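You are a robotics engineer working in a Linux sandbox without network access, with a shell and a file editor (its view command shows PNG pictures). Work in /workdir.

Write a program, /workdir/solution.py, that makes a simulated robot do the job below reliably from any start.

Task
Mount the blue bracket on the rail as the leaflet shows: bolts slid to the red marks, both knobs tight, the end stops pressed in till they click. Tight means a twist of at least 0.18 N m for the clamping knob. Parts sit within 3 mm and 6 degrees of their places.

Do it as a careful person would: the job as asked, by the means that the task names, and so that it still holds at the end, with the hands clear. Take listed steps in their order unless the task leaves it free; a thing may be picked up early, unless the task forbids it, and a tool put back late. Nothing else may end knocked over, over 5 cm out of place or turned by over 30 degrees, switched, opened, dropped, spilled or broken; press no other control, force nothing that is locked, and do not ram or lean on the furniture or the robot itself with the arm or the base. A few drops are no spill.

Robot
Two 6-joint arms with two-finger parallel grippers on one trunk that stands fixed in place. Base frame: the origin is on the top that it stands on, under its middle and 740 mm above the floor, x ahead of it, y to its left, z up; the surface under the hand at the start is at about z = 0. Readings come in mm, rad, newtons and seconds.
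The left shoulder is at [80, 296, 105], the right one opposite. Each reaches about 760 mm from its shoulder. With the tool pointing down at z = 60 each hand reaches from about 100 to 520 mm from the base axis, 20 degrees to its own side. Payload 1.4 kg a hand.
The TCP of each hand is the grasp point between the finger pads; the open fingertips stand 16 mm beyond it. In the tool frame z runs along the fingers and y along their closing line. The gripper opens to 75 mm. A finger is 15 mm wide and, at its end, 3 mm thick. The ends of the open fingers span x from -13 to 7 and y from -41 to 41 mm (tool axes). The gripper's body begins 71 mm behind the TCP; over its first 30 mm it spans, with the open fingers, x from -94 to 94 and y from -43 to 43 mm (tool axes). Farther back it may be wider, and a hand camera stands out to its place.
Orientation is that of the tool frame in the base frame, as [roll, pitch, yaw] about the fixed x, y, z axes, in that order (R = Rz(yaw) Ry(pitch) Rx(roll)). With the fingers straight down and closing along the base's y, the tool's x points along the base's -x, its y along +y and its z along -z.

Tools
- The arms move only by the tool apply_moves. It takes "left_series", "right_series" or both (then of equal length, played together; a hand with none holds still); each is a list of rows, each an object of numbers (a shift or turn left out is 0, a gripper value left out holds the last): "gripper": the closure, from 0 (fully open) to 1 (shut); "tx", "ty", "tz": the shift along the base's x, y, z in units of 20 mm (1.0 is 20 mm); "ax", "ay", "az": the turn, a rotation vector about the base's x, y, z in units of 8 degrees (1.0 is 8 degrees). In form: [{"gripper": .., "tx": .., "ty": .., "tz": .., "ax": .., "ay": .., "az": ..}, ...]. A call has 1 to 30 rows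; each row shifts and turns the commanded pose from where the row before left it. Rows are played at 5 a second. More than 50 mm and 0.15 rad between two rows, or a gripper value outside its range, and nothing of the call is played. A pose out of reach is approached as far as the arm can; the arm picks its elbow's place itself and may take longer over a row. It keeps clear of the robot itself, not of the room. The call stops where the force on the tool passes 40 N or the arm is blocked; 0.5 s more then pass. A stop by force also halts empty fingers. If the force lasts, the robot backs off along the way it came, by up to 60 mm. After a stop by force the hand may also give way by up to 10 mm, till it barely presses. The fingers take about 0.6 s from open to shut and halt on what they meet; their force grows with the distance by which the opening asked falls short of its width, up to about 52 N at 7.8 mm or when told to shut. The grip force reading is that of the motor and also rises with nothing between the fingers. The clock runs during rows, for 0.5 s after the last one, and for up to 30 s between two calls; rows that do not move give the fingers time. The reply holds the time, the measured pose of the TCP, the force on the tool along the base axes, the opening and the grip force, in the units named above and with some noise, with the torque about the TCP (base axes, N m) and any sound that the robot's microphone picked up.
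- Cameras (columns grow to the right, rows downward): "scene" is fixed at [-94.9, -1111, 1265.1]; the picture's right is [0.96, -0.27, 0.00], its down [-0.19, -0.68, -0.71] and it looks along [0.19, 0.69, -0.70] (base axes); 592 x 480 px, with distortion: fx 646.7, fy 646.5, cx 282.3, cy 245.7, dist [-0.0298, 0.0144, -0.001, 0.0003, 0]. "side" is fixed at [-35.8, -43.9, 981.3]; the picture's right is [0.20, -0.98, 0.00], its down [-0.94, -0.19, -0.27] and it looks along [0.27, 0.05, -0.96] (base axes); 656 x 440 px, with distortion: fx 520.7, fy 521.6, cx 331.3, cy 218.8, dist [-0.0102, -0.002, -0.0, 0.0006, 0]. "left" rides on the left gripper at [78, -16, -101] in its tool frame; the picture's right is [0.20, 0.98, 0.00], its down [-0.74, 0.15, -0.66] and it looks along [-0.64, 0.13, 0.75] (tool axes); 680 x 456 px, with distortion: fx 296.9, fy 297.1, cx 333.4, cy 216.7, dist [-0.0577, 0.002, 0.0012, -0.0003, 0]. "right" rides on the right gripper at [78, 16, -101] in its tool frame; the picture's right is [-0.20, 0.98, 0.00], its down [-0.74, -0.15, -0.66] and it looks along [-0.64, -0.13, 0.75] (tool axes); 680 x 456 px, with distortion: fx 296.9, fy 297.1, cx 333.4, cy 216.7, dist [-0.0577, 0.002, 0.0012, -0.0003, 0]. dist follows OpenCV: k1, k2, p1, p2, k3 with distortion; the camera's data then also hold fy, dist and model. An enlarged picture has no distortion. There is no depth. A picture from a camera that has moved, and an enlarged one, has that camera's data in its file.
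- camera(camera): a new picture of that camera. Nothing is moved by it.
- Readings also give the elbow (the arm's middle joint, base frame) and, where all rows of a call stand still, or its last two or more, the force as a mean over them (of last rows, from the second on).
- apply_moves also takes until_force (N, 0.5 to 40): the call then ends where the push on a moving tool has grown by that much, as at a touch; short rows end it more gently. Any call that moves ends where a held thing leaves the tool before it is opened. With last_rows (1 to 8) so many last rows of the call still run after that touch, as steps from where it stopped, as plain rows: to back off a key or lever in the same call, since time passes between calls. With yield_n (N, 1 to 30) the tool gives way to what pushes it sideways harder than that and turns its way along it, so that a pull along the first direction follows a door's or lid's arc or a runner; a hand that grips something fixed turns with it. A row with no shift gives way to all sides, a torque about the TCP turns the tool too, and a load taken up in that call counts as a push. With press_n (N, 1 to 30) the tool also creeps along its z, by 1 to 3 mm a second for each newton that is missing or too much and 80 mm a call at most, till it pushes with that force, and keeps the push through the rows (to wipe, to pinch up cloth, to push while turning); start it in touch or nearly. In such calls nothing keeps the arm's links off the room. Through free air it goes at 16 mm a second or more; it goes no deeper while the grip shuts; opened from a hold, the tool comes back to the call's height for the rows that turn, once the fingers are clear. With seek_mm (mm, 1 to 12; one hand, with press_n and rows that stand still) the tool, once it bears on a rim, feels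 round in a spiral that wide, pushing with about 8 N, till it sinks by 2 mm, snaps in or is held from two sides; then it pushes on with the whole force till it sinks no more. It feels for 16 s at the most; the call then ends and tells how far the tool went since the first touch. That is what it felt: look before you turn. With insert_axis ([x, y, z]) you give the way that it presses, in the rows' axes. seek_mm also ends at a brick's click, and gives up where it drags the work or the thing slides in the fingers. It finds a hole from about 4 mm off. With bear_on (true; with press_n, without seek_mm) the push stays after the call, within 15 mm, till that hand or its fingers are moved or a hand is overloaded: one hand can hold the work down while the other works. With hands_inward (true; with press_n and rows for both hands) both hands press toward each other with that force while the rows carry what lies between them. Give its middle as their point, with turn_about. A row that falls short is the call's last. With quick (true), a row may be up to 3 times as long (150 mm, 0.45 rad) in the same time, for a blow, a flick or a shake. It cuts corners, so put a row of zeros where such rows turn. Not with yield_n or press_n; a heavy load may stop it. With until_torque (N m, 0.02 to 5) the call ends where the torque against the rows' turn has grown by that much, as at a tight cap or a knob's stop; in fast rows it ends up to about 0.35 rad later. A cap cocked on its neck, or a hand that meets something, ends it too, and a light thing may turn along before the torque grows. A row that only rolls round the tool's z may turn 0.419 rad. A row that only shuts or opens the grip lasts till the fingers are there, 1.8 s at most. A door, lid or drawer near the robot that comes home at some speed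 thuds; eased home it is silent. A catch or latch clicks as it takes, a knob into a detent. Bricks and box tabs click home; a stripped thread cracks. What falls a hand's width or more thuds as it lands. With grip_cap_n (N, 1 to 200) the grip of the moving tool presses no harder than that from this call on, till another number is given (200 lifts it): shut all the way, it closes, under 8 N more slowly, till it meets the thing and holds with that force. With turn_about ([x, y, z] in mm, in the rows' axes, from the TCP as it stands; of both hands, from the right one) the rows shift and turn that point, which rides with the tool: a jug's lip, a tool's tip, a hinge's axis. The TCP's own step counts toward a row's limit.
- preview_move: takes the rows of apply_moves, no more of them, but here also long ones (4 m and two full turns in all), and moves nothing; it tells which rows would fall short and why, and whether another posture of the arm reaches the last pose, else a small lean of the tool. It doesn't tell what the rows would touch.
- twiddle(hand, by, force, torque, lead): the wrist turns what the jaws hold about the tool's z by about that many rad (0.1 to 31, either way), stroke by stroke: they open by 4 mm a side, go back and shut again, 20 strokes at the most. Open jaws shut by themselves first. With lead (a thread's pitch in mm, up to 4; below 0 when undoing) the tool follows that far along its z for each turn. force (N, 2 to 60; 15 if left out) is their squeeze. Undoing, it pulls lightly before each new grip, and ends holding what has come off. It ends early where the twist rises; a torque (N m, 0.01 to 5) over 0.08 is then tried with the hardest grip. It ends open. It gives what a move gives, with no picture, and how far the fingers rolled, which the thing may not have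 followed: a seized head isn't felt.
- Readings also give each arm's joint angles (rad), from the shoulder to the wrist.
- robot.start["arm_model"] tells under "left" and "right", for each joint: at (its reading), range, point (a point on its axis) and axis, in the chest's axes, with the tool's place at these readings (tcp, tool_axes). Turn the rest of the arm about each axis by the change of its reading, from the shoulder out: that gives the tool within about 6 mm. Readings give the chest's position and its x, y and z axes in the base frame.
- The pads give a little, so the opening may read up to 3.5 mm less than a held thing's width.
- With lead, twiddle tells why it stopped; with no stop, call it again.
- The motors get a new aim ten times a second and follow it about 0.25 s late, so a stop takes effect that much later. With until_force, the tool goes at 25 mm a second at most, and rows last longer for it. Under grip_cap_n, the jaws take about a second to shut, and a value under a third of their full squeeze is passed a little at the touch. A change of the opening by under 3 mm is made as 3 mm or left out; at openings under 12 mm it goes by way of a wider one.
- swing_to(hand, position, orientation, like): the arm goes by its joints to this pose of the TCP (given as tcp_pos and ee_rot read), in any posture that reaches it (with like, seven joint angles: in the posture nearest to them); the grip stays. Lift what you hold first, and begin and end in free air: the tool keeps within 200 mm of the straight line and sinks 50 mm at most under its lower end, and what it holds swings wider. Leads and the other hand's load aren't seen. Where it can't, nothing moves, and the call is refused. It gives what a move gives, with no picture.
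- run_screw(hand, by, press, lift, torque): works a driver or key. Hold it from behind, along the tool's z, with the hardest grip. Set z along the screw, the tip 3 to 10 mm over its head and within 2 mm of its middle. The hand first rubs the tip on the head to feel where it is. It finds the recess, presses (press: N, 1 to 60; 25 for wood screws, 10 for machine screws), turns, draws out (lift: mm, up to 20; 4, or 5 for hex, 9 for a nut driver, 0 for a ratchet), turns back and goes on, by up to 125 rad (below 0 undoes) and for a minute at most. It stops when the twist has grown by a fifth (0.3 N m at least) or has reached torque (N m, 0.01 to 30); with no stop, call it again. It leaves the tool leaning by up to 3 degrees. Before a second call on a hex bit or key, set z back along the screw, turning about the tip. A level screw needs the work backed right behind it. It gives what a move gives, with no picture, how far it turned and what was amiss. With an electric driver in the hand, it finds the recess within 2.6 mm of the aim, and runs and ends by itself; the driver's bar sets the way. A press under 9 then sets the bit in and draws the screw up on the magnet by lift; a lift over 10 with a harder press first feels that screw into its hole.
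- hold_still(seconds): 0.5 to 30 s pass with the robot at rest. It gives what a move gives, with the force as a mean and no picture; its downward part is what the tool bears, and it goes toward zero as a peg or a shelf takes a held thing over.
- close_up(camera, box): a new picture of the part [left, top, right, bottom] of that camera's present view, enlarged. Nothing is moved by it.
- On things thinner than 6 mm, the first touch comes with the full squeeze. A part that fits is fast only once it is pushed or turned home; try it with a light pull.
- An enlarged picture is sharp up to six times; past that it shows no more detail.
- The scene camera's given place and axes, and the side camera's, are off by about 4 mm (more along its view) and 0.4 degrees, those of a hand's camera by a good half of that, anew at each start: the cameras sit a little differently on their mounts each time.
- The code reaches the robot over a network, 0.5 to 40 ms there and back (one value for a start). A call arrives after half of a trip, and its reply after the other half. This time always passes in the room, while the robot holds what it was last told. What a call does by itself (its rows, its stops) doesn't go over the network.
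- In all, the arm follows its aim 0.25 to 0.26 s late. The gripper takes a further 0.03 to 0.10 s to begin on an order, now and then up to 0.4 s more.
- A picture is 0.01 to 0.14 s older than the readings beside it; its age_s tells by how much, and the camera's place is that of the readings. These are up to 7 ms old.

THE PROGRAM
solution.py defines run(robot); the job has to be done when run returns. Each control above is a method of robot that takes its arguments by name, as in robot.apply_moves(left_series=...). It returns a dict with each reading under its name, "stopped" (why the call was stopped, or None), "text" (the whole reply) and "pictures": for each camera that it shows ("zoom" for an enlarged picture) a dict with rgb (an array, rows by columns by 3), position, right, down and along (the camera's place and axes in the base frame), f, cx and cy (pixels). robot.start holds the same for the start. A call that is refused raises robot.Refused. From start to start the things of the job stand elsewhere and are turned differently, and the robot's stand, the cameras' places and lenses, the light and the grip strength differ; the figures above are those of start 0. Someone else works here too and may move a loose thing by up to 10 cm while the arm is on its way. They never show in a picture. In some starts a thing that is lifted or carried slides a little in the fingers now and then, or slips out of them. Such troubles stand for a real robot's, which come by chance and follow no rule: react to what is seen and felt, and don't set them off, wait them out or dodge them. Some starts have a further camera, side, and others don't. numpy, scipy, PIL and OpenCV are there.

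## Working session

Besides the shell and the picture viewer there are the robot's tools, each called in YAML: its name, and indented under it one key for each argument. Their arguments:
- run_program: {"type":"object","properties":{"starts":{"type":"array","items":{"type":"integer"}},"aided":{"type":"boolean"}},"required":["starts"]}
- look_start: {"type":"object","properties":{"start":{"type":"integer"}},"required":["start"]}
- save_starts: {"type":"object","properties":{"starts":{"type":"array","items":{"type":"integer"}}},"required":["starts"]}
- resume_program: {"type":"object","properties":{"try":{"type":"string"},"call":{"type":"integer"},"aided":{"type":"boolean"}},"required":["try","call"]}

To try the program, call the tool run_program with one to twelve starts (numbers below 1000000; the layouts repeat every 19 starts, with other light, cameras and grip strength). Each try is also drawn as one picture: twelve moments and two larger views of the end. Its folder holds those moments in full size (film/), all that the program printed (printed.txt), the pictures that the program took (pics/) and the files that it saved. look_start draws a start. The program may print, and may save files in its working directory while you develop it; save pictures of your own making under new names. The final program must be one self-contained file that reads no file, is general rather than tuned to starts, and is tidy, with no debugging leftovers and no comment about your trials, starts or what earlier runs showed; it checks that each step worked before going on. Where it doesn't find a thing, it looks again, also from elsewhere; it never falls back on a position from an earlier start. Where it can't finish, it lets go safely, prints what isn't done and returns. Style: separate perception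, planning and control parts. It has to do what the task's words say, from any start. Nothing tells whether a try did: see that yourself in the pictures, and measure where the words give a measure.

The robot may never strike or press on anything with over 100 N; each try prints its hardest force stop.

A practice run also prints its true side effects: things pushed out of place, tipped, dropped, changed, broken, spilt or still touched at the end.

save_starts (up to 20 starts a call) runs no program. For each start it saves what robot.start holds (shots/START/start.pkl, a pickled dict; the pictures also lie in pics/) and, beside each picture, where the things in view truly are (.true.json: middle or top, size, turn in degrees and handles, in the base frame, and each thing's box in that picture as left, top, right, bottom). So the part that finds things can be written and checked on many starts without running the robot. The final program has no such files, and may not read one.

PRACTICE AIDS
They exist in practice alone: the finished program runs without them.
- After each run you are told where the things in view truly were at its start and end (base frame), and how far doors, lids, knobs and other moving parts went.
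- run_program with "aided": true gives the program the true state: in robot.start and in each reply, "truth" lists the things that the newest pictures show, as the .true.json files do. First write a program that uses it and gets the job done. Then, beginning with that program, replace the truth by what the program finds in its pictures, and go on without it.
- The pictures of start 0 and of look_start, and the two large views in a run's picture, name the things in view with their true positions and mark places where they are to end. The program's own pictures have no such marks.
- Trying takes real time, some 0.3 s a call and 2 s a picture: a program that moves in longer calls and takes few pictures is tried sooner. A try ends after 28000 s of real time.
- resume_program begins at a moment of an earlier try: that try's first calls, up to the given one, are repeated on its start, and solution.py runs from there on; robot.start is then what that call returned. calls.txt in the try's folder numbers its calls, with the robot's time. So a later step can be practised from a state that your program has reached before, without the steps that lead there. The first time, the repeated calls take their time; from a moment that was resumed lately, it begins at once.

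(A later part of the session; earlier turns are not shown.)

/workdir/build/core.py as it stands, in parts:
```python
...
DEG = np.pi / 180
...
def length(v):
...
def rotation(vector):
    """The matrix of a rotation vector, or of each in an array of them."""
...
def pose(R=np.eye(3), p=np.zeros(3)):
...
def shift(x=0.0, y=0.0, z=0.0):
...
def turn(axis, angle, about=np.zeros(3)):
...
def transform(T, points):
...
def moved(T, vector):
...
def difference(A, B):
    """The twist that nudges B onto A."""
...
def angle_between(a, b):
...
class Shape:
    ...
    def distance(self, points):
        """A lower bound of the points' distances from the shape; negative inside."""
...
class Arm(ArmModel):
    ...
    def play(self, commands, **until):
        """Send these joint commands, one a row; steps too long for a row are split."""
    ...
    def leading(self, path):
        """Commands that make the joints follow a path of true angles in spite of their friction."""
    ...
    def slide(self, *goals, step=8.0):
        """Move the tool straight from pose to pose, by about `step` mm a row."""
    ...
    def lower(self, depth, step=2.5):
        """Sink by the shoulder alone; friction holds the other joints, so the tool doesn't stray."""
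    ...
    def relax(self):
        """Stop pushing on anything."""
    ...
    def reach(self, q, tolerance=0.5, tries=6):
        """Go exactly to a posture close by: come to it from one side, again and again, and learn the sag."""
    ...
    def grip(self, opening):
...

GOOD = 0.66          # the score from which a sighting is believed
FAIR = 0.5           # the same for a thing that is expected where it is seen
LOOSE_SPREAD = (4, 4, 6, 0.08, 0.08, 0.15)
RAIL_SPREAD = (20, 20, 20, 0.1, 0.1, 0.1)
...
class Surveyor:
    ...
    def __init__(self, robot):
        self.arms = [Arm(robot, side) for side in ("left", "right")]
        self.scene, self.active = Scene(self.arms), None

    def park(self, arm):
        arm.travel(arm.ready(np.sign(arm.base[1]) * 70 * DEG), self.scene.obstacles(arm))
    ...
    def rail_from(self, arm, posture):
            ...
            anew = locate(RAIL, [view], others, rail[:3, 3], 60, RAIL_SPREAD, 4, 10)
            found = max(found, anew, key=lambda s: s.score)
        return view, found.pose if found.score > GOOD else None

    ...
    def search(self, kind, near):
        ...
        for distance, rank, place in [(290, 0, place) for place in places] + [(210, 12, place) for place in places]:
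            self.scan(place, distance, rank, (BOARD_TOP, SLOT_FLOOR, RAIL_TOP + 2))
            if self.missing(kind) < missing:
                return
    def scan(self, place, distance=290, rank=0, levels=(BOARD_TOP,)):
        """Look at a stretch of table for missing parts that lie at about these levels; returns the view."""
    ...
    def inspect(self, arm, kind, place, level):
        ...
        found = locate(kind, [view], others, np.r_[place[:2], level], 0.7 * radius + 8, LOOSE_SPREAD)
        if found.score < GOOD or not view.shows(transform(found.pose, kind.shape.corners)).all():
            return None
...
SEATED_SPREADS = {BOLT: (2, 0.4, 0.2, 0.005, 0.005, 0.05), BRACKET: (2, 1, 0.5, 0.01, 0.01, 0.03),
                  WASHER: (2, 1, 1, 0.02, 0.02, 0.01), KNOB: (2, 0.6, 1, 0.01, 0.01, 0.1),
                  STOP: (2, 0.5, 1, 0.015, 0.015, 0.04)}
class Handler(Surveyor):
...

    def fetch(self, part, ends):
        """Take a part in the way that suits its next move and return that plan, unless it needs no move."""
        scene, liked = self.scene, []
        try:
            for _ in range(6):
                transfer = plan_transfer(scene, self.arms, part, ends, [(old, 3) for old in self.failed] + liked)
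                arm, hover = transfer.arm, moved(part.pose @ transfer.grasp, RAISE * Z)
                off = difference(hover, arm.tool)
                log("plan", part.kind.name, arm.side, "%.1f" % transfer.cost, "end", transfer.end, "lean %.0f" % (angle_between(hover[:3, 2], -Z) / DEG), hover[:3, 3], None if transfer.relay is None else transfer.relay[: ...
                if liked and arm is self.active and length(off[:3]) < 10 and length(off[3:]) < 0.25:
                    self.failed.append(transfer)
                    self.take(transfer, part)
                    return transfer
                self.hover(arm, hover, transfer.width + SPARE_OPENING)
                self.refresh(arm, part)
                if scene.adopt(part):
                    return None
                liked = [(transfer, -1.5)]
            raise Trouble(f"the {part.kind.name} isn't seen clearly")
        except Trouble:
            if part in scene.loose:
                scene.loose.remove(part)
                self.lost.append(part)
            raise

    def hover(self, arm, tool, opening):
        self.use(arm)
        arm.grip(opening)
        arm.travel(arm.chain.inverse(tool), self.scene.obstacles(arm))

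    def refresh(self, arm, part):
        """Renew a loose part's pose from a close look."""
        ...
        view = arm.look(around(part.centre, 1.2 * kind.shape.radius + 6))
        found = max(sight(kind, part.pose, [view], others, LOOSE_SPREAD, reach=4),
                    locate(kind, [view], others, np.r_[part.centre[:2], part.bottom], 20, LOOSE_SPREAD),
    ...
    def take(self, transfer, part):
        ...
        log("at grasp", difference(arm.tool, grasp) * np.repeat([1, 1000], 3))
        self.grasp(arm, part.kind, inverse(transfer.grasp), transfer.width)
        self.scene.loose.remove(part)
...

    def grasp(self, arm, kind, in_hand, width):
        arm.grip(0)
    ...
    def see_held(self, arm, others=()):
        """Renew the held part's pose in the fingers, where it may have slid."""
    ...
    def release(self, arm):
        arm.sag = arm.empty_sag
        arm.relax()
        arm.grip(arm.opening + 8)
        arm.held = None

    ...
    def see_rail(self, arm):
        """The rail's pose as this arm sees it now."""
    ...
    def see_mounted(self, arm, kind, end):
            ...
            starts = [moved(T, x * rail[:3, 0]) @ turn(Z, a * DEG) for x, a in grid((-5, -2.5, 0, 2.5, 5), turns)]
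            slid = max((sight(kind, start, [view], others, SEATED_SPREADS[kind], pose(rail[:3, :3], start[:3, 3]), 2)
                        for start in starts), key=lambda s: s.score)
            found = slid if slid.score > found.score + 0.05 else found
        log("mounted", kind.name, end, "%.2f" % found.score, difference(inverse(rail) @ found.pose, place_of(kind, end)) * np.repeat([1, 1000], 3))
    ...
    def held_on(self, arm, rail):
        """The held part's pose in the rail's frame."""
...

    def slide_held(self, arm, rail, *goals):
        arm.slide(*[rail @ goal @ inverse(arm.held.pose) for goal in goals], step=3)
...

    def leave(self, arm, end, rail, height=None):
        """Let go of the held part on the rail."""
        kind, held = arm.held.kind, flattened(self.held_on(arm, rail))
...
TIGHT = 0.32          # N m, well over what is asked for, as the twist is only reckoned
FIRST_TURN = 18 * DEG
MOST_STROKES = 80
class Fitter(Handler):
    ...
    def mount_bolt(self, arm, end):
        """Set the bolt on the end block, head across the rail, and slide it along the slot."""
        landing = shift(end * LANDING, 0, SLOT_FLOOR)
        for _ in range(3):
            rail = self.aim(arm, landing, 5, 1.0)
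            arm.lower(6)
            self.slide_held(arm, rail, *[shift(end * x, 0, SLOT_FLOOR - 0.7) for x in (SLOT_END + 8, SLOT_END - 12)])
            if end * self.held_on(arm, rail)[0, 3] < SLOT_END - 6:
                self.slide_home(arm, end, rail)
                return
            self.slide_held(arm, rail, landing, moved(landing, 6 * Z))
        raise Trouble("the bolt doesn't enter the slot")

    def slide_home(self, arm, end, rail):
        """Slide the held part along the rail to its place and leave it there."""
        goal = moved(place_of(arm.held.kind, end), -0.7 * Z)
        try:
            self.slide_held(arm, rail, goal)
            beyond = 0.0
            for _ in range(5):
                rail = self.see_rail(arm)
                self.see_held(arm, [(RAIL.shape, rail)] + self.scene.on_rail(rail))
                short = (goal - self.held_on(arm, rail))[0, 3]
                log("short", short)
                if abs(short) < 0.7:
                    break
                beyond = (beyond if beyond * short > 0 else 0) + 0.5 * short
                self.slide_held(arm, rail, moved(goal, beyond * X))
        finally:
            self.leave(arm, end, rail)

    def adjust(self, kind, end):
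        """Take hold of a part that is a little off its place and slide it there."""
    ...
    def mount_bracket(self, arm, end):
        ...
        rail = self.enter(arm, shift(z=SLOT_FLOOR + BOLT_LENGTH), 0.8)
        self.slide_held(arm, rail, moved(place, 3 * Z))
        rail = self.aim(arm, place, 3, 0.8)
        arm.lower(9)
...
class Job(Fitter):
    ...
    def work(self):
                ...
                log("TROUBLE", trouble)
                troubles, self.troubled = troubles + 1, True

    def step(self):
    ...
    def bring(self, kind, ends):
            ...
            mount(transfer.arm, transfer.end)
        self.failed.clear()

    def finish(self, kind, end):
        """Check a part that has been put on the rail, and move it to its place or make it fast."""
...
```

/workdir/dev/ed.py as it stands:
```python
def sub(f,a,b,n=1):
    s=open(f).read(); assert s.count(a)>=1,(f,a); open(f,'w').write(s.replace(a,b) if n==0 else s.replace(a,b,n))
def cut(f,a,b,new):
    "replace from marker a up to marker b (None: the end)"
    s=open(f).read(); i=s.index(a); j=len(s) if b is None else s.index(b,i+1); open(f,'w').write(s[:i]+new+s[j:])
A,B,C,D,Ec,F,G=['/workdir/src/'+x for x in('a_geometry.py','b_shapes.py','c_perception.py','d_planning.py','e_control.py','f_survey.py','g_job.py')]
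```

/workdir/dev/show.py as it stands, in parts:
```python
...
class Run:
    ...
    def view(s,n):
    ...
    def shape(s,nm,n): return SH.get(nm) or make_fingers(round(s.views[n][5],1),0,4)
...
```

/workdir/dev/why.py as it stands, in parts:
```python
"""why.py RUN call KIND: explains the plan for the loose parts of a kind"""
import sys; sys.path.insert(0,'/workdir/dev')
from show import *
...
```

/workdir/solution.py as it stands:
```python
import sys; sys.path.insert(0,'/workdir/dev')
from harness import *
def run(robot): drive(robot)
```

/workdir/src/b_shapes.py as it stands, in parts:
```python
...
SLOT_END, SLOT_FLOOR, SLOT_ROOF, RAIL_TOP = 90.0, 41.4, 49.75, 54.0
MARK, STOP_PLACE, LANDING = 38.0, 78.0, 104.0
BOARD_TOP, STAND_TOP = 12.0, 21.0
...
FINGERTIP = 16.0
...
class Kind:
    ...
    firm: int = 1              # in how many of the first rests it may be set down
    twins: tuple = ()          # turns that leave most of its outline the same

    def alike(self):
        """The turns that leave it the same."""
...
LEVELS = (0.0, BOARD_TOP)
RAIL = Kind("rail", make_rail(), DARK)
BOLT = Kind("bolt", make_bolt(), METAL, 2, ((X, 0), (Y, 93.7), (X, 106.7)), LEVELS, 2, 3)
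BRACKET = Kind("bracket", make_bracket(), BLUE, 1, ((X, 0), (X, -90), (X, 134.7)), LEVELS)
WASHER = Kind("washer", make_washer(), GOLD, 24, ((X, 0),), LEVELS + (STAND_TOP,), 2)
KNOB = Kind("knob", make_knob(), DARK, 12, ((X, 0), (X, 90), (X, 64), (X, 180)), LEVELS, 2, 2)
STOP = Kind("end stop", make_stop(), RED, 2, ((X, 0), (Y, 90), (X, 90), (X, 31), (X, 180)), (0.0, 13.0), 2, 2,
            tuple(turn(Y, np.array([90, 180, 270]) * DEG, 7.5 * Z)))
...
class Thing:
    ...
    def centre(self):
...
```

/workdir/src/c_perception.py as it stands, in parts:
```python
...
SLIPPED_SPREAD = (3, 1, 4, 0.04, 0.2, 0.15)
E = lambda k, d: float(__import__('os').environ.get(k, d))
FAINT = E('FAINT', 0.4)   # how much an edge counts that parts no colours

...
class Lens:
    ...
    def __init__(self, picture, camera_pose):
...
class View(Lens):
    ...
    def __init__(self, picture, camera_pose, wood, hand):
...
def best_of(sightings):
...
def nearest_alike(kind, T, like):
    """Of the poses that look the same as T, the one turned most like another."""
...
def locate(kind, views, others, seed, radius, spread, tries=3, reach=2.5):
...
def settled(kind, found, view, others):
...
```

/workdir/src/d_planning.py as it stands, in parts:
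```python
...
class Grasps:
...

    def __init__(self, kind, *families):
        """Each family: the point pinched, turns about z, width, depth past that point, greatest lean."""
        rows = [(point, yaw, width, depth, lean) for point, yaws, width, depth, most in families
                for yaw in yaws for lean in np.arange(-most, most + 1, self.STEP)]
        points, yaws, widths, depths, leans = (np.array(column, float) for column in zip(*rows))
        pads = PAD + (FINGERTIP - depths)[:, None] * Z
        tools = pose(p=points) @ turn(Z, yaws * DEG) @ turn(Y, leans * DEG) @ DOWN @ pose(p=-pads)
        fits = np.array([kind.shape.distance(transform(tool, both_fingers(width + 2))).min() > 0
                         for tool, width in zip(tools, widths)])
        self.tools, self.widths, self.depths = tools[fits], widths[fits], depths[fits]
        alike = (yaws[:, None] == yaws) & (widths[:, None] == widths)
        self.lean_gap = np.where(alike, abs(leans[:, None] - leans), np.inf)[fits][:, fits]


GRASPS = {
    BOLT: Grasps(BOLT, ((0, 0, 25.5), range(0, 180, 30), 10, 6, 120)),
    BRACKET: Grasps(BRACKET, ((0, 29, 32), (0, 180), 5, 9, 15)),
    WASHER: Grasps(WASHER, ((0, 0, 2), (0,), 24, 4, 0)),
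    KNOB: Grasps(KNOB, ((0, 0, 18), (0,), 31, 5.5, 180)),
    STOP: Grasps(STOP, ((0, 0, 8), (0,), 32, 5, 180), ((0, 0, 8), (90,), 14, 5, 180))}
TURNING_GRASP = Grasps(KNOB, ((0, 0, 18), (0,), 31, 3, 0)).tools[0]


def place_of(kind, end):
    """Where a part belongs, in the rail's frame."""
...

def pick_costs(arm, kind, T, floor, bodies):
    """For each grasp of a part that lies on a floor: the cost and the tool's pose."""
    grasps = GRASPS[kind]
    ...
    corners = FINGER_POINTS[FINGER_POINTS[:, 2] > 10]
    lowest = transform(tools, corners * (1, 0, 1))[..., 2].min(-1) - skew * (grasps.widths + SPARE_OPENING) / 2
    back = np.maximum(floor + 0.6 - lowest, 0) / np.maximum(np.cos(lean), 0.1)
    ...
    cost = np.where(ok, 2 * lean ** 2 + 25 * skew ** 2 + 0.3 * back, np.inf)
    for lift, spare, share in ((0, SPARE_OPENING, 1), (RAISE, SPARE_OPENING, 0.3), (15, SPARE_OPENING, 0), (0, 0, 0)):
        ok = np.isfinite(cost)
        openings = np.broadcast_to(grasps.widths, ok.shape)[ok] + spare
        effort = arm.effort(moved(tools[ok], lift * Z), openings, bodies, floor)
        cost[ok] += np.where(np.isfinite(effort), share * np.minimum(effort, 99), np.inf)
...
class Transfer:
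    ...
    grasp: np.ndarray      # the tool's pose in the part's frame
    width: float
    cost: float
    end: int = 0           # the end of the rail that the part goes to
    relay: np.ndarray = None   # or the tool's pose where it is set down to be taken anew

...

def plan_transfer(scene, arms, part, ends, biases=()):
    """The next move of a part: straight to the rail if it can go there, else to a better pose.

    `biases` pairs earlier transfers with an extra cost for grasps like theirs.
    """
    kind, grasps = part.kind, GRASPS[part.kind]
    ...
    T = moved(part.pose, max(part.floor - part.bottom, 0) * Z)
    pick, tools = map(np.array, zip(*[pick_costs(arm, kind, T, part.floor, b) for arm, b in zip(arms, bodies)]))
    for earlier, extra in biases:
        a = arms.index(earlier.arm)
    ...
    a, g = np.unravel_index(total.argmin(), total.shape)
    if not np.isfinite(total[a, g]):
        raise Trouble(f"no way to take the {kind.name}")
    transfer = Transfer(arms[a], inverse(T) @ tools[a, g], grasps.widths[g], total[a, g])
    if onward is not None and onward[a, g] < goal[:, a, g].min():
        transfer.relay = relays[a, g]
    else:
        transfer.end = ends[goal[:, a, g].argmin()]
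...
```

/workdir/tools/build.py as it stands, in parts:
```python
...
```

```bash
cd /workdir && cat > /tmp/e1.py <<'EOF'
import sys; sys.path.insert(0,'/workdir/dev')
from ed import *
sub(C,"""E = lambda k, d: float(__import__('os').environ.get(k, d))
FAINT = E('FAINT', 0.4)   # how much""","""FAINT = 0.4   # how much""")
EOF
python /tmp/e1.py && python tools/build.py && cat dev/evloc.py dev/p1.py dev/why.py dev/brief.sh dev/calls.py
```

```text
2331 lines
import sys; sys.path.insert(0,'/workdir/dev')
from show import *
from multiprocessing import Pool
def view(c):
    p=json.load(open(c['pic'][:-4]+'.json')); p['rgb']=cv2.imread(c['pic'])[...,::-1].copy()
    _,_,side,P,wood,opening,tool,reading=c['view'][:8]
    if len(wood)<3: wood=woodof('/workdir/runs/'+c['run'],side)
    v=View(p,P,wood,[(make_fingers(round(opening,1)),tool),(PALM,tool)]); v.tool=tool; return v
def one(c):
    v=view(c); kind=getattr(core,c['kind']); others=[(SH[a],T) for a,T in c['others']]
    seed=v.eye+c['ray']*(20-v.eye[2])/c['ray'][2]; seed[2]=np.mean(kind.heights)
    f=locate(kind,[v],others,seed,0.7*kind.shape.radius+8,LOOSE_SPREAD)
    cen=transform(f.pose,kind.shape.centre); tilt=angle_between(f.pose[:3,2],Z)/DEG
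    if c['lab'] is None: return 'F',f.score,f.support,f.colouring
    vis=1-v.hidden([])[tuple(np.clip(np.int32(v.project(around(c['lab'][0],12))),0,v.size-1).T[::-1])].mean()
    ok=length(np.cross(cen-c['lab'][0],c['ray']))<7 and abs(tilt-c['lab'][1])<12
    return ('T' if ok else 'W' if vis>0.99 else 'H'),f.score,f.support,f.colouring
if __name__=='__main__':
    cases=[c for c in pickle.load(open('/workdir/tmp/locset.pkl','rb')) if c['kind'] in sys.argv[1:]]
    res=Pool(2).map(one,cases)
    for k in sys.argv[1:]:
        for lab in 'TWHF':
            rs=sorted((r[1],r[2],r[3],c['run'][2:].replace('_start','/')+':%d'%c['n']) for r,c in zip(res,cases) if c['kind']==k and r[0]==lab)
            if not rs: continue
            a=np.array([r[:3] for r in rs]); ex=rs[:5] if lab=='T' else rs[::-1][:6]
            print(k,lab,len(rs),'score pct',np.round(np.percentile(a[:,0],[5,25,50,95]),2).tolist(),' '.join('%s=%.2f(%.2f)'%(e[3],e[0],e[1]) for e in ex))
import sys,pickle,time; sys.path[:0]=['/workdir/build','/workdir/dev']
from core import *
from truth import truth
np.set_printoptions(precision=1,suppress=True,linewidth=170)
KIND={'short slot bolt':BOLT,'gold washer':WASHER,'clamping knob':KNOB,'end stop':STOP,'angle bracket':BRACKET,'slotted rail':RAIL,'short bolt board':BOARDS[0],'bracket board':BOARDS[1]}
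def world(i):
    s=pickle.load(open(f'/workdir/shots/{i}/start.pkl','rb')); arms=[]
    for h in('left','right'):
        T=pose(Rotation.from_euler('xyz',s[h+'_ee_rot']).as_matrix(),s[h+'_tcp_pos']); a=ArmModel(Chain(s,h),inverse(T)@stated_pose(s['pictures'][h])); a.side=h; arms.append(a)
    sc=Scene(arms)
    for t in truth(i):
        if 'size' not in t: continue
        yaw=t['yaw']*DEG; c=np.array(t['centre'])
        if t['name']=='rail leaflet': sc.leaflet=Thing(LEAFLET,shift(*c[:2])@turn(Z,yaw)@shift(y=-96)); continue
        k=KIND[t['name']]
        if k is RAIL: sc.rail=shift(*c[:2])@turn(Z,yaw)
        elif k in BOARDS: sc.boards.append(Thing(k,shift(*c[:2])@turn(Z,yaw)))
        else:
            rest=min(k.rests,key=lambda r:abs(abs(r[1])-t['tilt'])); z=t['foot_top_z'][0]; z=0 if z<6 else z
            sc.loose.append(Thing(k,k.resting(rest,yaw,(c[0],c[1],z)))); sc.loose[-1].tilt=t['tilt']
    sc.bare=(CELLS[...,0]>50)&(CELLS[...,0]<460)&(abs(CELLS[...,1])<520)
    return sc,arms
def tryplan(*a):
    try: return plan_transfer(*a)
    except Trouble: return None
if __name__=='__main__':
  sc,arms=world(0); ch=arms[0].chain; q=np.random.default_rng(0).uniform([-1.5,-.5,.6,-1.4,.3,-2],[1.5,1.2,2.5,1.4,2.8,2],(1000,6)); e=abs(ch.inverse(ch.forward(q))-q).max(1); print('ik',np.percentile(e,[50,90,99])*1000)
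  for a in arms: print(a.chain.forward(a.ready(0))[:3,3],a.chain.forward(a.ready(1.3))[:3,3])
  for i in map(int,sys.argv[1:]):
    sc,arms=world(i); out=[]; t0=time.time()
    for k in PARTS:
        ends=[1] if k is BRACKET else [-1,1]
        for p in [p for p in sc.loose if p.kind is k]:
            o=k.name[:4]+(str(p.tilt) if p.tilt else '')+':'
            for _ in range(5):
                t=tryplan(sc,arms,p,ends)
                if t is None: o+="NONE"; break
                pass
                lean=angle_between((p.pose@t.grasp)[:3,2],-Z)/DEG
                o+='%s%.0f'%(t.arm.side[0].upper(),t.cost)+('/%.0f'%lean if lean>5 else '')
                if t.relay is None: ends.remove(t.end); sc.mounted[k,t.end]=place_of(k,t.end); break
                T=t.relay@inverse(t.grasp); 
                rest=min(k.rests[:k.firm],key=lambda r:abs(abs(r[1])*DEG-angle_between(T[:3,2],Z)))
                zz=Z if rest[1]==0 else unit(T[:3,2]*(1,1,0))*np.sin(rest[1]*DEG)+Z*np.cos(rest[1]*DEG)
                T=pose(aligning(T[:3,2],zz)@T[:3,:3],T[:3,3]); p.pose=moved(T,-Z*transform(T,k.shape.corners)[:,2].min()); o+='>(%d,%d,%d)'%(*p.centre[:2],rest[1])
            sc.loose.remove(p); out.append(o)
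    print(i,'%.0fs'%(time.time()-t0),' '.join(out),flush=True)
"""why.py RUN call KIND: explains the plan for the loose parts of a kind"""
import sys; sys.path.insert(0,'/workdir/dev')
from show import *
core.log=lambda *a:None
job=restore('/workdir/runs/%s/step%s.pkl'%(sys.argv[1],sys.argv[2])); kind=getattr(core,sys.argv[3]); sc,arms=job.scene,job.arms
ends=[e for k,e in job.undone() if k is kind]
print('rail',sc.rail[:2,3],heading(sc.rail[:3,0])/DEG,'ends',ends,'boards',[(b.pose[:2,3],round(heading(b.pose[:3,0])/DEG)) for b in sc.boards],'leaflet',sc.leaflet.pose[:2,3],round(heading(sc.leaflet.pose[:3,0])/DEG))
for part in [p for p in sc.loose+job.lost if p.kind is kind]:
    print('part',part.centre,'bottom %.1f'%part.bottom,'z',part.pose[:3,2],'x',part.pose[:3,0])
    floor=part.floor; part.pose=moved(part.pose,max(floor-part.bottom,0)*Z)
    for arm in arms:
        b=sc.obstacles(arm,[part]); c,t=pick_costs(arm,kind,part.pose,floor,b); c0,_=pick_costs(arm,kind,part.pose,floor,[]); g=GRASPS[kind]
        goal=[route_costs(arm,kind,sc.rail@route_of(kind,e),g.tools,g.widths,b).min(0) for e in ends]
        print('  ',arm.side,'picks',np.isfinite(c).sum(),'of',np.isfinite(c0).sum(),'w/o bodies; min %.1f'%c.min(),'goal',[(int(np.isfinite(x).sum()),round(float(x.min()),1)) for x in goal],'post as read',arm.post_as_read()[1][:3,3])
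    print('   spots',[s[:2].tolist() for s in free_spots(sc,arms,part)])
    t0=time.time()
    try: t=plan_transfer(sc,arms,part,ends); print('   plan',t.arm.side,'%.1f'%t.cost,t.end,None if t.relay is None else t.relay[:3,3],'%.1fs'%(time.time()-t0))
    except Trouble as e: print('  ',e)
#!/bin/bash
# brief.sh RUN from to : log without fits
awk -v a=$2 -v b=$3 '{n=substr($1,2)+0} n>=a && n<=b' /workdir/runs/$1/dev.log | grep -v "    sight\|    reach \[\|  turn \|    fit \|aim \[\|STEP\|width \|at grasp${4:+\|$4}" | sed 's/s\/[0-9]*\]/]/; s/  */ /g' | cut -c1-140
import sys,pickle,glob; sys.path[:0]=['/workdir/dev']
from harness import *
run=glob.glob('/workdir/runs/%s*'%sys.argv[1])[0]; a,b=int(sys.argv[2]),int(sys.argv[3])
calls,fits=pickle.load(open(run+'/spy.pkl','rb'))
np.set_printoptions(precision=2)
for n,name,k,r in calls:
    if a<=n<=b and name=='apply_moves':
        s='left' if 'left_series' in k else 'right'
        print(n,s,len(k[s+'_series']),np.array(r[s+'_tcp_pos']),np.array(r[s+'_joint angles'])[[0,1,3,4,5,6]],'w',r[s+'_width'],'F',np.array(r[s+'_wrist_force']),'Tz',r[s+'_ft_torque'][2])
        if len(sys.argv)>4: print('    ',[l for l in r['text'].split('\n') if not l.startswith(('left_','right_','clock','chest'))])
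```

```bash
cd /workdir && time python dev/evloc.py BOLT KNOB STOP WASHER BRACKET
```

```text
BOLT T 113 score pct [0.6, 0.73, 0.81, 0.99] 7/7:141=0.54(0.30) 7/18:259=0.56(0.33) 7/7:585=0.58(0.32) 7/18:116=0.59(0.34) 7/18:110=0.59(0.38)
BOLT F 345 score pct [-0.0, 0.06, 0.24, 0.48] 7/13:74=0.84(0.57) 7/7:244=0.69(0.43) 7/18:239=0.67(0.39) 7/13:120=0.66(0.34) 7/7:264=0.59(0.29) 7/7:251=0.55(0.34)
KNOB T 137 score pct [0.47, 0.61, 0.68, 0.81] 7/7:92=0.24(0.00) 7/13:766=0.36(0.25) 7/13:924=0.36(0.25) 6/3:190=0.39(0.25) 7/17:503=0.42(0.38)
KNOB W 3 score pct [0.18, 0.23, 0.28, 0.32] 7/17:697=0.33(0.25) 7/9:765=0.28(0.14) 7/6:84=0.17(0.11)
KNOB F 77 score pct [-0.0, 0.0, 0.05, 0.39] 7/2:132=0.41(0.28) 6/3:157=0.41(0.18) 7/9:75=0.40(0.22) 6/3:192=0.39(0.25) 7/7:74=0.39(0.17) 7/2:97=0.31(0.00)
STOP T 50 score pct [0.86, 1.04, 1.08, 1.13] 7/9:1287=0.57(0.35) 7/10:1415=0.81(0.52) 7/1:1304=0.82(0.48) 7/10:1412=0.91(0.59) 7/18:92=0.94(0.60)
STOP W 3 score pct [0.65, 0.69, 0.75, 1.14] 7/6:1134=1.18(0.80) 7/10:87=0.75(0.46) 7/8:1361=0.64(0.38)
STOP H 2 score pct [0.84, 0.85, 0.85, 0.86] 7/1:84=0.86(0.49) 7/8:79=0.84(0.49)
WASHER T 66 score pct [0.82, 0.87, 0.91, 0.97] 7/12:117=0.70(0.46) 7/1:100=0.74(0.40) 6/0:113=0.79(0.51) 6/4:102=0.82(0.52) 7/10:110=0.84(0.55)
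BRACKET T 20 score pct [0.73, 0.86, 1.02, 1.1] 7/6:302=0.57(0.40) 6/5:289=0.74(0.53) 7/10:621=0.79(0.44) 7/1:470=0.82(0.48) 6/5:82=0.85(0.56)
BRACKET F 11 score pct [0.44, 0.62, 0.92, 1.08] 7/2:74=1.09(0.72) 7/9:73=1.08(0.71) 7/17:76=1.06(0.70) 7/13:83=1.01(0.65) 7/10:75=0.98(0.62) 6/3:74=0.92(0.54)
real	4m3.997s
user	7m58.031s
sys	0m1.109s
```

```bash
cd /workdir && cat dev/evshow.py | head -30 && python dev/evshow.py tmp/f.png BOLT 7/13:74 7/7:244 7/18:239 7/13:120 7/7:264 7/7:251
```

```text
"""evshow.py out KIND 6/10:123 ... : re-locates and draws"""
import sys; sys.path.insert(0,'/workdir/dev')
from evloc import *
cases=pickle.load(open('/workdir/tmp/locset.pkl','rb')); ims=[]
for a in sys.argv[3:]:
    c=[c for c in cases if c['kind']==sys.argv[2] and c['run'][2:].replace('_start','/')+':%d'%c['n']==a][0]
    v=view(c); kind=getattr(core,c['kind']); others=[(SH[a],T) for a,T in c['others']]
    seed=v.eye+c['ray']*(20-v.eye[2])/c['ray'][2]; seed[2]=np.mean(kind.heights)
    f=locate(kind,[v],others,seed,0.7*kind.shape.radius+8,LOOSE_SPREAD)
    im=draw(v,[(kind.shape,f.pose)],others)
    cv2.putText(im,a+' %.2f/%.2f t%.0f (%s)'%(f.support,f.colouring,angle_between(f.pose[:3,2],Z)/DEG,c['lab'] and c['lab'][1]),(4,20),0,0.75,(0,255,255),2); ims.append(im)
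c=1 if len(ims)==1 else 2 if len(ims)<=6 else 3 if len(ims)<=12 else 4
tile(ims,sys.argv[1],c,[680,680,520,420][c-1])
```

View /workdir/tmp/f.png

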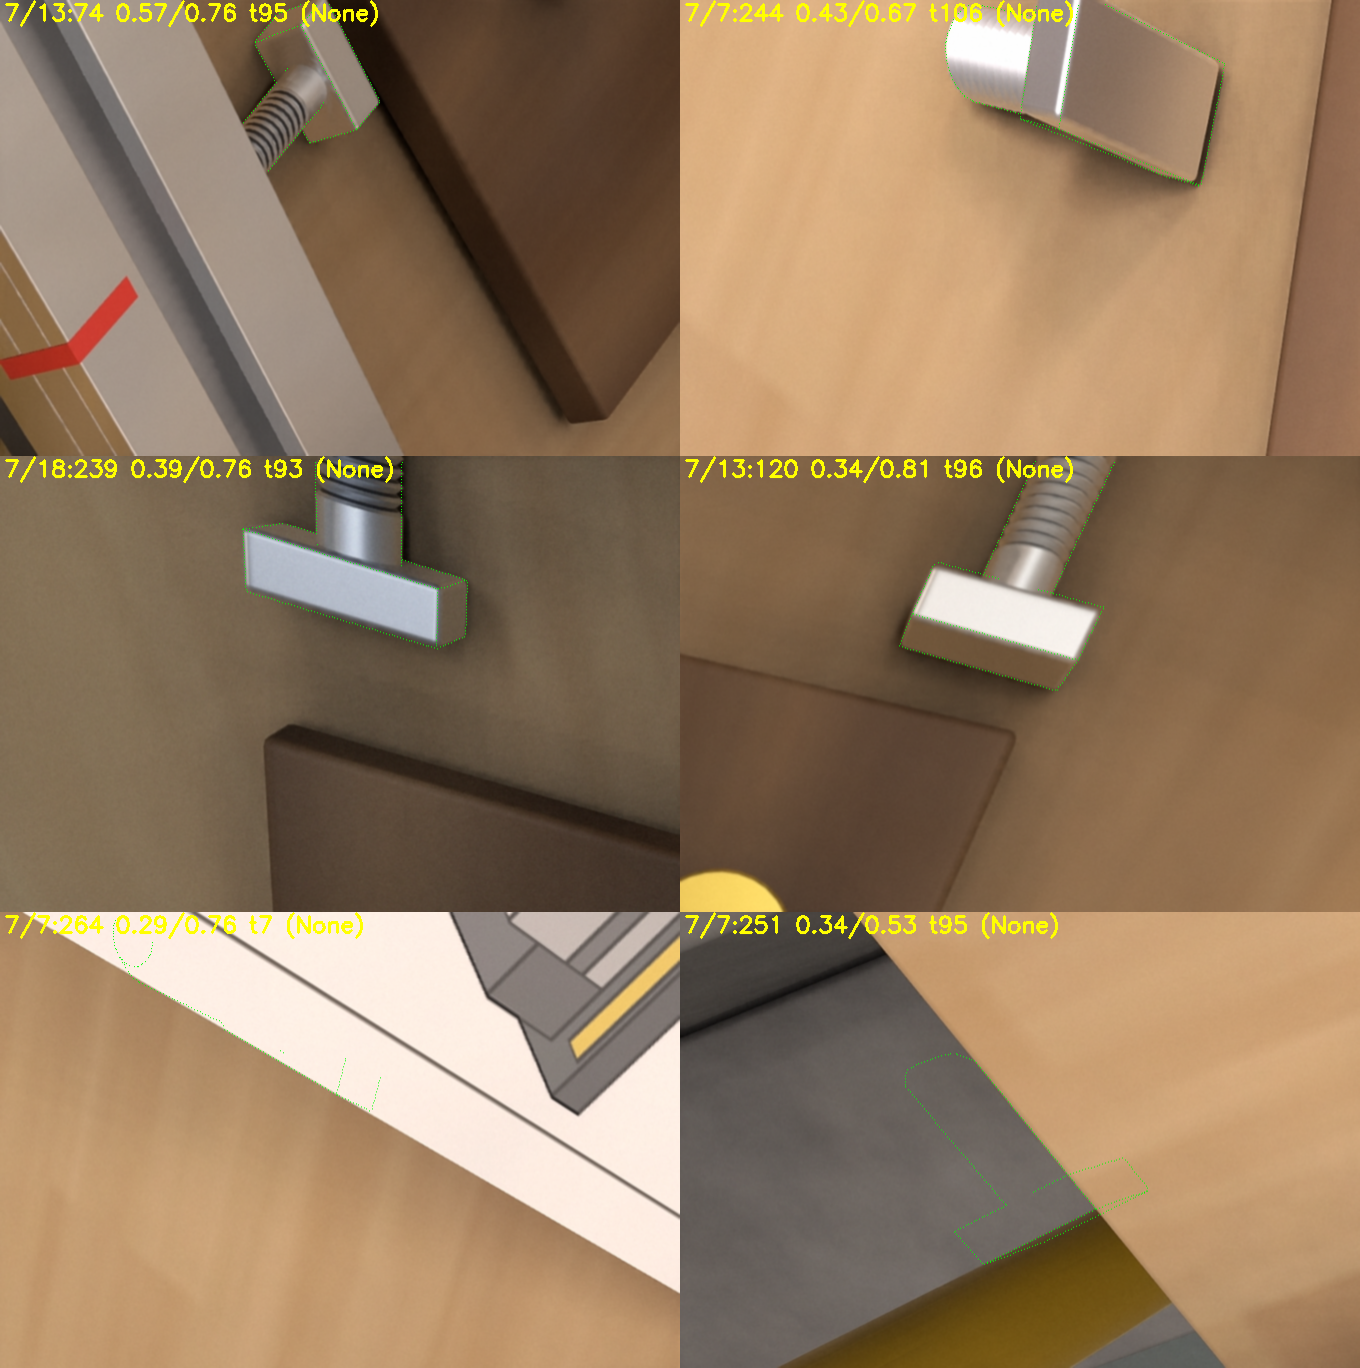

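```bash
cd /workdir && cat > /tmp/e2.py <<'EOF'
import sys; sys.path.insert(0,'/workdir/dev')
from ed import *
# shapes
sub(B,"""    twins: tuple = ()          # turns that leave most of its outline the same
""","""    twins: tuple = ()          # turns that leave most of its outline the same
    faint: float = 0.0         # how much lower its sightings score than those of other things
""")
sub(B,"""((X, 0), (X, 90), (X, 64), (X, 180)), LEVELS, 2, 2)""","""((X, 0), (X, 90), (X, 64), (X, 180)), LEVELS, 2, 2, faint=0.1)""")
sub(B,"""(X, 31), (X, 180)), (0.0, 13.0), 2, 2,""","""(X, 31), (X, 180)), (0.0, 13.0), 2, 3,""")
# planning: grasps
cut(D,"    def __init__(self, kind, *families):","def place_of(",'''    def __init__(self, kind, *families):
        """Each family: the point pinched, the closing line's turn from y, width, depth past it, greatest lean."""
        rows = [(*family[:4], lean, number) for number, family in enumerate(families)
                for lean in np.arange(-family[4], family[4] + 1, self.STEP)]
        points, turns, widths, depths, leans, numbers = (np.array(column, float) for column in zip(*rows))
        pads = PAD + (FINGERTIP - depths)[:, None] * Z
        tools = pose(rotation(turns * DEG), points) @ turn(Y, leans * DEG) @ DOWN @ pose(p=-pads)
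        fits = np.array([kind.shape.distance(transform(tool, both_fingers(width + 2))).min() > 0
                         for tool, width in zip(tools, widths)])
        self.tools, self.widths, self.depths = tools[fits], widths[fits], depths[fits]
        self.lean_gap = np.where(numbers[:, None] == numbers, abs(leans[:, None] - leans), np.inf)[fits][:, fits]


GRASPS = {
    BOLT: Grasps(BOLT, *[((0, 0, 25.5), yaw * Z, 10, 6, 120) for yaw in range(0, 180, 30)]),
    BRACKET: Grasps(BRACKET, *[((0, 29, 32), yaw * Z, 5, 9, 15) for yaw in (0, 180)]),
    WASHER: Grasps(WASHER, ((0, 0, 2), 0 * Z, 24, 4, 0)),
    KNOB: Grasps(KNOB, ((0, 0, 18), 0 * Z, 31, 5.5, 180)),
    STOP: Grasps(STOP, ((0, 0, 8), 0 * Z, 32, 5, 180), ((0, 0, 8), 90 * Z, 14, 5, 180),
                 ((0, 0, 4), 90 * X, 22, 5, 90))}
TURNING_GRASP = Grasps(KNOB, ((0, 0, 18), 0 * Z, 31, 3, 0)).tools[0]


''')
sub(D,'''def pick_costs(arm, kind, T, floor, bodies):
    """For each grasp of a part that lies on a floor: the cost and the tool's pose."""''','''def pick_costs(arm, kind, T, floor, bodies, spare=SPARE_OPENING):
    """For each grasp of a part that lies on a floor: the cost and the tool's pose."""''')
sub(D,"skew * (grasps.widths + SPARE_OPENING) / 2","skew * (grasps.widths + spare) / 2")
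sub(D,"""    for lift, spare, share in ((0, SPARE_OPENING, 1), (RAISE, SPARE_OPENING, 0.3), (15, SPARE_OPENING, 0), (0, 0, 0)):
        ok = np.isfinite(cost)
        openings = np.broadcast_to(grasps.widths, ok.shape)[ok] + spare
""","""    for lift, wider, share in ((0, spare, 1), (RAISE, spare, 0.3), (15, spare, 0), (0, 0, 0)):
        ok = np.isfinite(cost)
        openings = np.broadcast_to(grasps.widths, ok.shape)[ok] + wider
""")
sub(D,"""    width: float
    cost: float
""","""    width: float
    opening: float         # of the fingers as they come down
    cost: float
""")
sub(D,'''def plan_transfer(scene, arms, part, ends, biases=()):
    """The next move of a part: straight to the rail if it can go there, else to a better pose.

    `biases` pairs earlier transfers with an extra cost for grasps like theirs.
    """''','''def plan_transfer(scene, arms, part, ends, biases=(), spare=SPARE_OPENING):
    """The next move of a part: straight to the rail if it can go there, else to a better pose.

    `biases` pairs earlier transfers with an extra cost for grasps like theirs. Where there is no room
    for the fingers, they are opened less.
    """''')
sub(D,"""    pick, tools = map(np.array, zip(*[pick_costs(arm, kind, T, part.floor, b) for arm, b in zip(arms, bodies)]))
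""","""    picks = [pick_costs(arm, kind, T, part.floor, b, spare) for arm, b in zip(arms, bodies)]
    pick, tools = map(np.array, zip(*picks))
""")
sub(D,"""    if not np.isfinite(total[a, g]):
        raise Trouble(f"no way to take the {kind.name}")
    transfer = Transfer(arms[a], inverse(T) @ tools[a, g], grasps.widths[g], total[a, g])
""","""    if not np.isfinite(total[a, g]):
        if spare < SPARE_OPENING:
            raise Trouble(f"no way to take the {kind.name}")
        return plan_transfer(scene, arms, part, ends, biases, spare / 2)
    transfer = Transfer(arms[a], inverse(T) @ tools[a, g], grasps.widths[g], grasps.widths[g] + spare, total[a, g])
""")
# survey
sub(F,"""GOOD = 0.66          # the score from which a sighting is believed
FAIR = 0.5           # the same for a thing that is expected where it is seen
""","""GOOD = 0.66   # the score from which a sighting leaves no doubt
CLEAR = 0.6   # from which a part counts as found
FAIR = 0.5    # from which a thing is believed to be where it is expected
""")
sub(F,"found = max(found, anew, key=lambda s: s.score)","found = best_of([found, anew])")
sub(F,"if found.score < GOOD or not view.shows","if found.score < CLEAR - kind.faint or not view.shows")
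sub(F,"""        self.scene, self.active = Scene(self.arms), None
""","""        self.scene, self.active = Scene(self.arms), None
        self.setbacks = 0   # since the job last got on; each makes the hands look from somewhere else
""")
sub(F,"""            self.scan(place, distance, rank, (BOARD_TOP, SLOT_FLOOR, RAIL_TOP + 2))
""","""            self.scan(place, distance, rank + 5 * (self.setbacks // 2), (BOARD_TOP, SLOT_FLOOR, RAIL_TOP + 2))
""")
# job
cut(G,"    def fetch(self, part, ends):","    def hover(",'''    def fetch(self, part, ends):
        """Take a part in the way that suits its next move and return that plan, unless it needs no move.

        The part is seen anew from over each planned grasp, until the plan stays the same.
        """
        scene, liked, transfer = self.scene, [], None
        try:
            for k in range(6):
                transfer = plan_transfer(scene, self.arms, part, ends, [(old, 3) for old in self.failed] + liked)
                arm, hover = transfer.arm, moved(part.pose @ transfer.grasp, RAISE * Z)
                off = difference(hover, arm.tool)
                log("plan", part.kind.name, arm.side, "%.1f" % transfer.cost, "end", transfer.end, "lean %.0f" % (angle_between(hover[:3, 2], -Z) / DEG), hover[:3, 3], transfer.opening, None if transfer.relay is None else transfer.relay[:3, 3])
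                if liked and arm is self.active and length(off[:3]) < 10 and length(off[3:]) < 0.25:
                    self.take(transfer, part)
                    return transfer
                self.hover(arm, hover, transfer.opening)
                self.refresh(arm, part)
                if scene.adopt(part):
                    return None
                liked = [(transfer, -1.5 * 2.5 ** k)]
            raise Trouble(f"the {part.kind.name} isn't seen clearly")
        except Trouble:
            if part in scene.loose:
                scene.loose.remove(part)
                self.lost.append(part)
            raise
        finally:
            self.failed += [transfer] if transfer else []

''')
cut(G,"        found = max(sight(kind, part.pose, [view], others, LOOSE_SPREAD, reach=4),","    def grasp(",'''        found = sight(kind, part.pose, [view], others, LOOSE_SPREAD, reach=4)
        anew = locate(kind, [view], others, np.r_[part.centre[:2], part.bottom], 20, LOOSE_SPREAD)
        found = anew if anew.score > found.score + 0.03 else found
        if found.score < FAIR - kind.faint:
            raise Trouble(f"the {kind.name} isn't where it was")
        part.pose = nearest_alike(kind, settled(kind, found, view, others).pose, part.pose)

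    def take(self, transfer, part):
        """Come down to a part and lift it; fingertips that belong next to the floor are brought to touch it."""
        arm, grasp = transfer.arm, part.pose @ transfer.grasp
        arm.grip(transfer.opening)
        for tool, tolerance in ((moved(grasp, 24 * Z), 1.5), (grasp, 0.9)):
            arm.slide(tool)
            arm.reach(arm.chain.inverse(tool), tolerance, 4)
        if transform(grasp, both_fingers(transfer.opening))[:, 2].min() < part.bottom + 1.5:
            arm.lower(2.5)
        log("at grasp", difference(arm.tool, grasp) * np.repeat([1, 1000], 3))
        self.grasp(arm, part.kind, inverse(arm.tool) @ part.pose, transfer.width)
        self.scene.loose.remove(part)
        lifted = moved(arm.tool, RAISE * Z)
        arm.slide(lifted, step=5)
        arm.reach(arm.chain.inverse(lifted), 2, 2)
        self.see_held(arm)

''')
sub(G,"self.grasp(arm, part.kind, inverse(arm.tool) @ part.pose, transfer.width)","self.grasp(arm, part.kind, inverse(transfer.grasp), transfer.width)")
sub(G,"""            slid = max((sight(kind, start, [view], others, SEATED_SPREADS[kind], pose(rail[:3, :3], start[:3, 3]), 2)
                        for start in starts), key=lambda s: s.score)
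""","""            slid = best_of(sight(kind, start, [view], others, SEATED_SPREADS[kind], pose(rail[:3, :3], start[:3, 3]), 2)
                           for start in starts)
""")
cut(G,"    def leave(self, arm, end, rail","        \"\"\"Let go",'''    def push(self, arm, rail, goal, step):
        """Slide the held part along the rail in steps, each corrected by the readings; tells whether it got there.

        Where it sticks, it is pushed harder and waggled.
        """
        now = self.held_on(arm, rail)
        way, extra, aside, stuck = np.sign(goal[0, 3] - now[0, 3]), 0.0, 0.0, 0
        for _ in range(30):
            ahead = min(way * (goal[0, 3] - now[0, 3]), step)
            if ahead < 0.4 or stuck > 6:
                break
            waggle = (stuck > 2) * (-1) ** stuck
            aim = moved(goal, (now[0, 3] - goal[0, 3] + way * (ahead + extra), aside + 2 * waggle, -2))
            commands = arm.leading(arm.line(arm.tool, rail @ aim @ inverse(arm.held.pose), 3))
            arm.play(commands + commands[-1:])
            before, now = now, self.held_on(arm, rail)
            went = way * (now[0, 3] - before[0, 3])
            extra, stuck = np.clip(extra + 0.7 * (ahead - went), -1, 12), (stuck + 1) * (went < 0.25 * ahead)
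            aside = np.clip(aside - 0.6 * (now[1, 3] - goal[1, 3] - waggle), -4, 4)
            log("  push", now[:3, 3] - goal[:3, 3] * (0, 1, 1), difference(now, goal)[3:] * 1000, "extra %.1f aside %.1f" % (extra, aside), arm.wrench[:3])
        arm.relax()
        return stuck <= 6

    def leave(self, arm, end, rail, height=None):
''')
cut(G,"        landing = shift(end * LANDING, 0, SLOT_FLOOR)","    def adjust(",'''        landing = shift(end * LANDING, 0, SLOT_FLOOR)
        for _ in range(4):
            rail = self.aim(arm, landing, 5, 1.0)
            arm.lower(7)
            self.push(arm, rail, shift(end * (SLOT_END - 10), 0, SLOT_FLOOR), 3)
            if end * self.held_on(arm, rail)[0, 3] < SLOT_END - 4:
                self.slide_home(arm, end, rail)
                return
            self.push(arm, rail, landing, 8)
            arm.lower(-6)
        raise Trouble("the bolt doesn't enter the slot")

    def slide_home(self, arm, end, rail):
        """Slide the held part along the rail to its place and leave it there."""
        goal = place_of(arm.held.kind, end)
        try:
            for _ in range(5):
                self.push(arm, rail, goal, 10)
                rail = self.see_rail(arm)
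                self.see_held(arm, [(RAIL.shape, rail)] + self.scene.on_rail(rail))
                log("short", (goal - self.held_on(arm, rail))[0, 3])
                if abs(goal - self.held_on(arm, rail))[0, 3] < 0.8:
                    break
        finally:
            self.leave(arm, end, rail)

''')
sub(G,'''each corrected by the readings; tells whether it got there.

        Where it sticks, it is pushed harder and waggled.
        """''','''each corrected by the readings.

        Where it sticks, it is pushed harder and waggled, and at last left there.
        """''')
sub(G,"""        arm.relax()
        return stuck <= 6
""","""        arm.relax()
""")
cut(G,"    def slide_held(","    def push(","")
sub(G,"        self.slide_held(arm, rail, moved(place, 3 * Z))\n","        arm.slide(rail @ moved(place, 3 * Z) @ inverse(arm.held.pose), step=3)\n")
sub(G,"""                troubles, self.troubled = troubles + 1, True
""","""                troubles, self.setbacks, self.troubled = troubles + 1, self.setbacks + 1, True
""")
sub(G,"""        self.failed.clear()
""","""        self.failed.clear()
        self.setbacks = 0
""")
sub(G,"FIRST_TURN = 18 * DEG","FIRST_TURN = 27 * DEG")
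EOF
python /tmp/e2.py && python tools/build.py && grep -n "slide_held" src/*.py; time python dev/p1.py 1 2 7 8 10 13 15
```

```text
2363 lines
ik [   0.1    0.3 3142.1]
[322.8 300.1 228.1] [130.3 553.3 228.1]
[ 322.9 -299.9  228.2] [130.3 -46.6 228.2]
1 37s bolt94:L17/41>(299,460,0)L2 bolt94:L19/26>(65,62,0)R2 brac10:R2 wash:L4 wash:L4 knob:R2 knob:R2 end :R3 end 71:R24>(340,-440,90)R15/37>(339,-440,0)R3
2 14s bolt:L2 bolt94:L15/41>(80,50,0)R2 brac:R2/8 wash:L4 wash:L4 knob64:L10/27>(80,49,0)R2 knob:R2 end :R3 end :R3
7 18s bolt107:L29/17>(350,160,106)R20/47>(276,-441,0)R2 bolt:L2 brac:R2 wash:L4 wash:L4 knob:R2 knob:R2 end :R3 end :R3
8 29s bolt:L2 bolt:L2 brac:R2/8 wash:L4 wash:L4 knob180:R26/38>(380,-361,90)R13/37>(327,170,0)L2 knob:R2/8 end :R3 end 90:R24>(290,-410,90)R15/37>(199,179,0)L3
10 22s bolt:L2 bolt:L2 brac:R1 wash:L4 wash:L4 knob:R2 knob:R2 end :R3 end 90:R24>(370,-320,90)R15/37>(369,-319,0)R3
13 30s bolt:L2 bolt94:R24>(240,-90,93)L15/34>(278,430,0)L2 brac:R2/7 wash:L4 wash:L4 knob90:R20>(270,-100,90)L13/45>(277,431,0)L2 knob:R3/8 end :R3 end :R4/8
15 33s bolt:L2 bolt107:L29>(109,20,106)R20/47>(93,28,0)L2 brac:R8>(170,-30,0)L2 wash:L4 wash:L4 knob180:L25/45>(127,-41,90)R13/45>(102,28,0)L2 knob:R4/15 end :R4/7 end :R4/7
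real	3m4.557s
user	3m24.115s
sys	0m0.456s
```

```bash
cd /workdir && dev/brief.sh 027_start17 425 475 | tail -32; echo; dev/brief.sh 027_start2 470 490 | tail -14; echo; dev/brief.sh 027_start7 600 622 | tail -14
```

```text
[432 693] held 0.88 [ 0.5 -0. -0.7 -1.9 -30.6 3.3]
[438 707] mounted bolt -1 0.57 [ 0.3 0.1 0. -0.4 1.4 -7.2]
[439 707] held 0.92 [ 0.1 -0. -0.2 -1.9 -18.8 2.2]
[444 715] held 0.88 [ 0.1 -0. -0. -0.9 -7.9 3.4]
[446 717] entered [-0.7 0.3 -7.8]
[451 722] mounted washer -1 1.10 [-0.5 -0.1 0.5 4.6 -1.1 -3.2]
[451 722] DONE washer -1
[451 722] plan knob left 13.9 end 0 lean 45 [ 172.1 -180. 63. ] [342.8 84.8 26.9]
[453 731] ! apply_moves None left hand out of reach, approached as far as the arm can: row 17 (row 17: the arm would meet the other arm; sho
[453 731] TROUBLE the left arm stopped: out of reach
[468 759] locate KNOB pic 468 sup 0.47 col 0.73 strain 2.5 score 0.75 [ 184.7 -176.6 20.7] tilt 90.5 0.3s
[468 759] settled KNOB pic 468 sup 0.47 col 0.73 strain 2.5 score 0.75 [ 184.7 -176.6 20.7] tilt 90.5 0.0s
[468 759] plan knob right 20.2 end 0 lean 11 [ 176.1 -178. 70.9] [ 262.5 -444.3 26.1]
[472 776] locate KNOB pic 472 sup 0.13 col 0.41 strain 1.0 score 0.29 [ 188.5 -180.4 18.3] tilt 93.7 0.5s
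[472 776] settled KNOB pic 472 sup 0.46 col 0.43 strain 3.4 score 0.62 [ 186. -177.2 16.2] tilt 88.6 0.0s
[472 776] plan knob left 15.3 end 0 lean 46 [ 171.8 -175.5 63. ] [342.8 84.8 26.9]

[470 832] mounted bolt -1 0.81 [-3.2 -0.3 -0. 1.6 -4.1 32.7]
[473 835] mounted bolt -1 0.83 [-3.2 -0.3 -0. 1.6 -4.7 48.1]
[476 841] slid [-0.5 0.7 0.6 -1. -4.9 10.5] [-0.2 1.7 -0.4]
[478 841] held 0.43 [-1.2 0.2 -0.5 -1.5 -2.6 -6.7]
[478 841] short 0.06852496994126511
[483 846] mounted bolt -1 0.49 [ 0.3 0.2 -0. -0.9 -0.6 36.1]
[483 846] DONE bolt -1
[483 846] plan bolt left 13.8 end 0 lean 32 [546.5 351.1 81.1] [305.4 522.6 34. ]
[485 861] TROUBLE no clear way for the left arm

[604 964] locate BOLT pic 604 sup 0.44 col 0.39 strain 0.0 score 0.60 [332.4 59.2 8.6] tilt 106.4 0.2s
[604 964] settled BOLT pic 604 sup 0.44 col 0.39 strain 0.3 score 0.60 [332.4 59.2 8.7] tilt 106.6 0.0s
[604 964] plan bolt right 20.0 end 0 lean 47 [332.5 39.1 55.1] [ 254.5 -453.2 33.3]
[610 989] locate BOLT pic 610 sup 0.21 col 0.63 strain 0.6 score 0.46 [333.1 72.6 9.2] tilt 106.1 0.2s
[610 989] settled BOLT pic 610 sup 0.42 col 0.61 strain 0.1 score 0.66 [332.4 60.6 8.7] tilt 106.8 0.0s
[610 989] plan bolt right 18.5 end 0 lean 47 [332.7 40.5 55.1] [ 254.5 -453.2 33.3]
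[617 1012] ! apply_moves stopped in row 9 (right hand): the held thing left the tool; the commanded pose is now the measured one stopped in 
[617 1012] TROUBLE the right arm stopped: stopped in row 9 (right hand): the held thing left the tool; the commanded pose is now the measure
```

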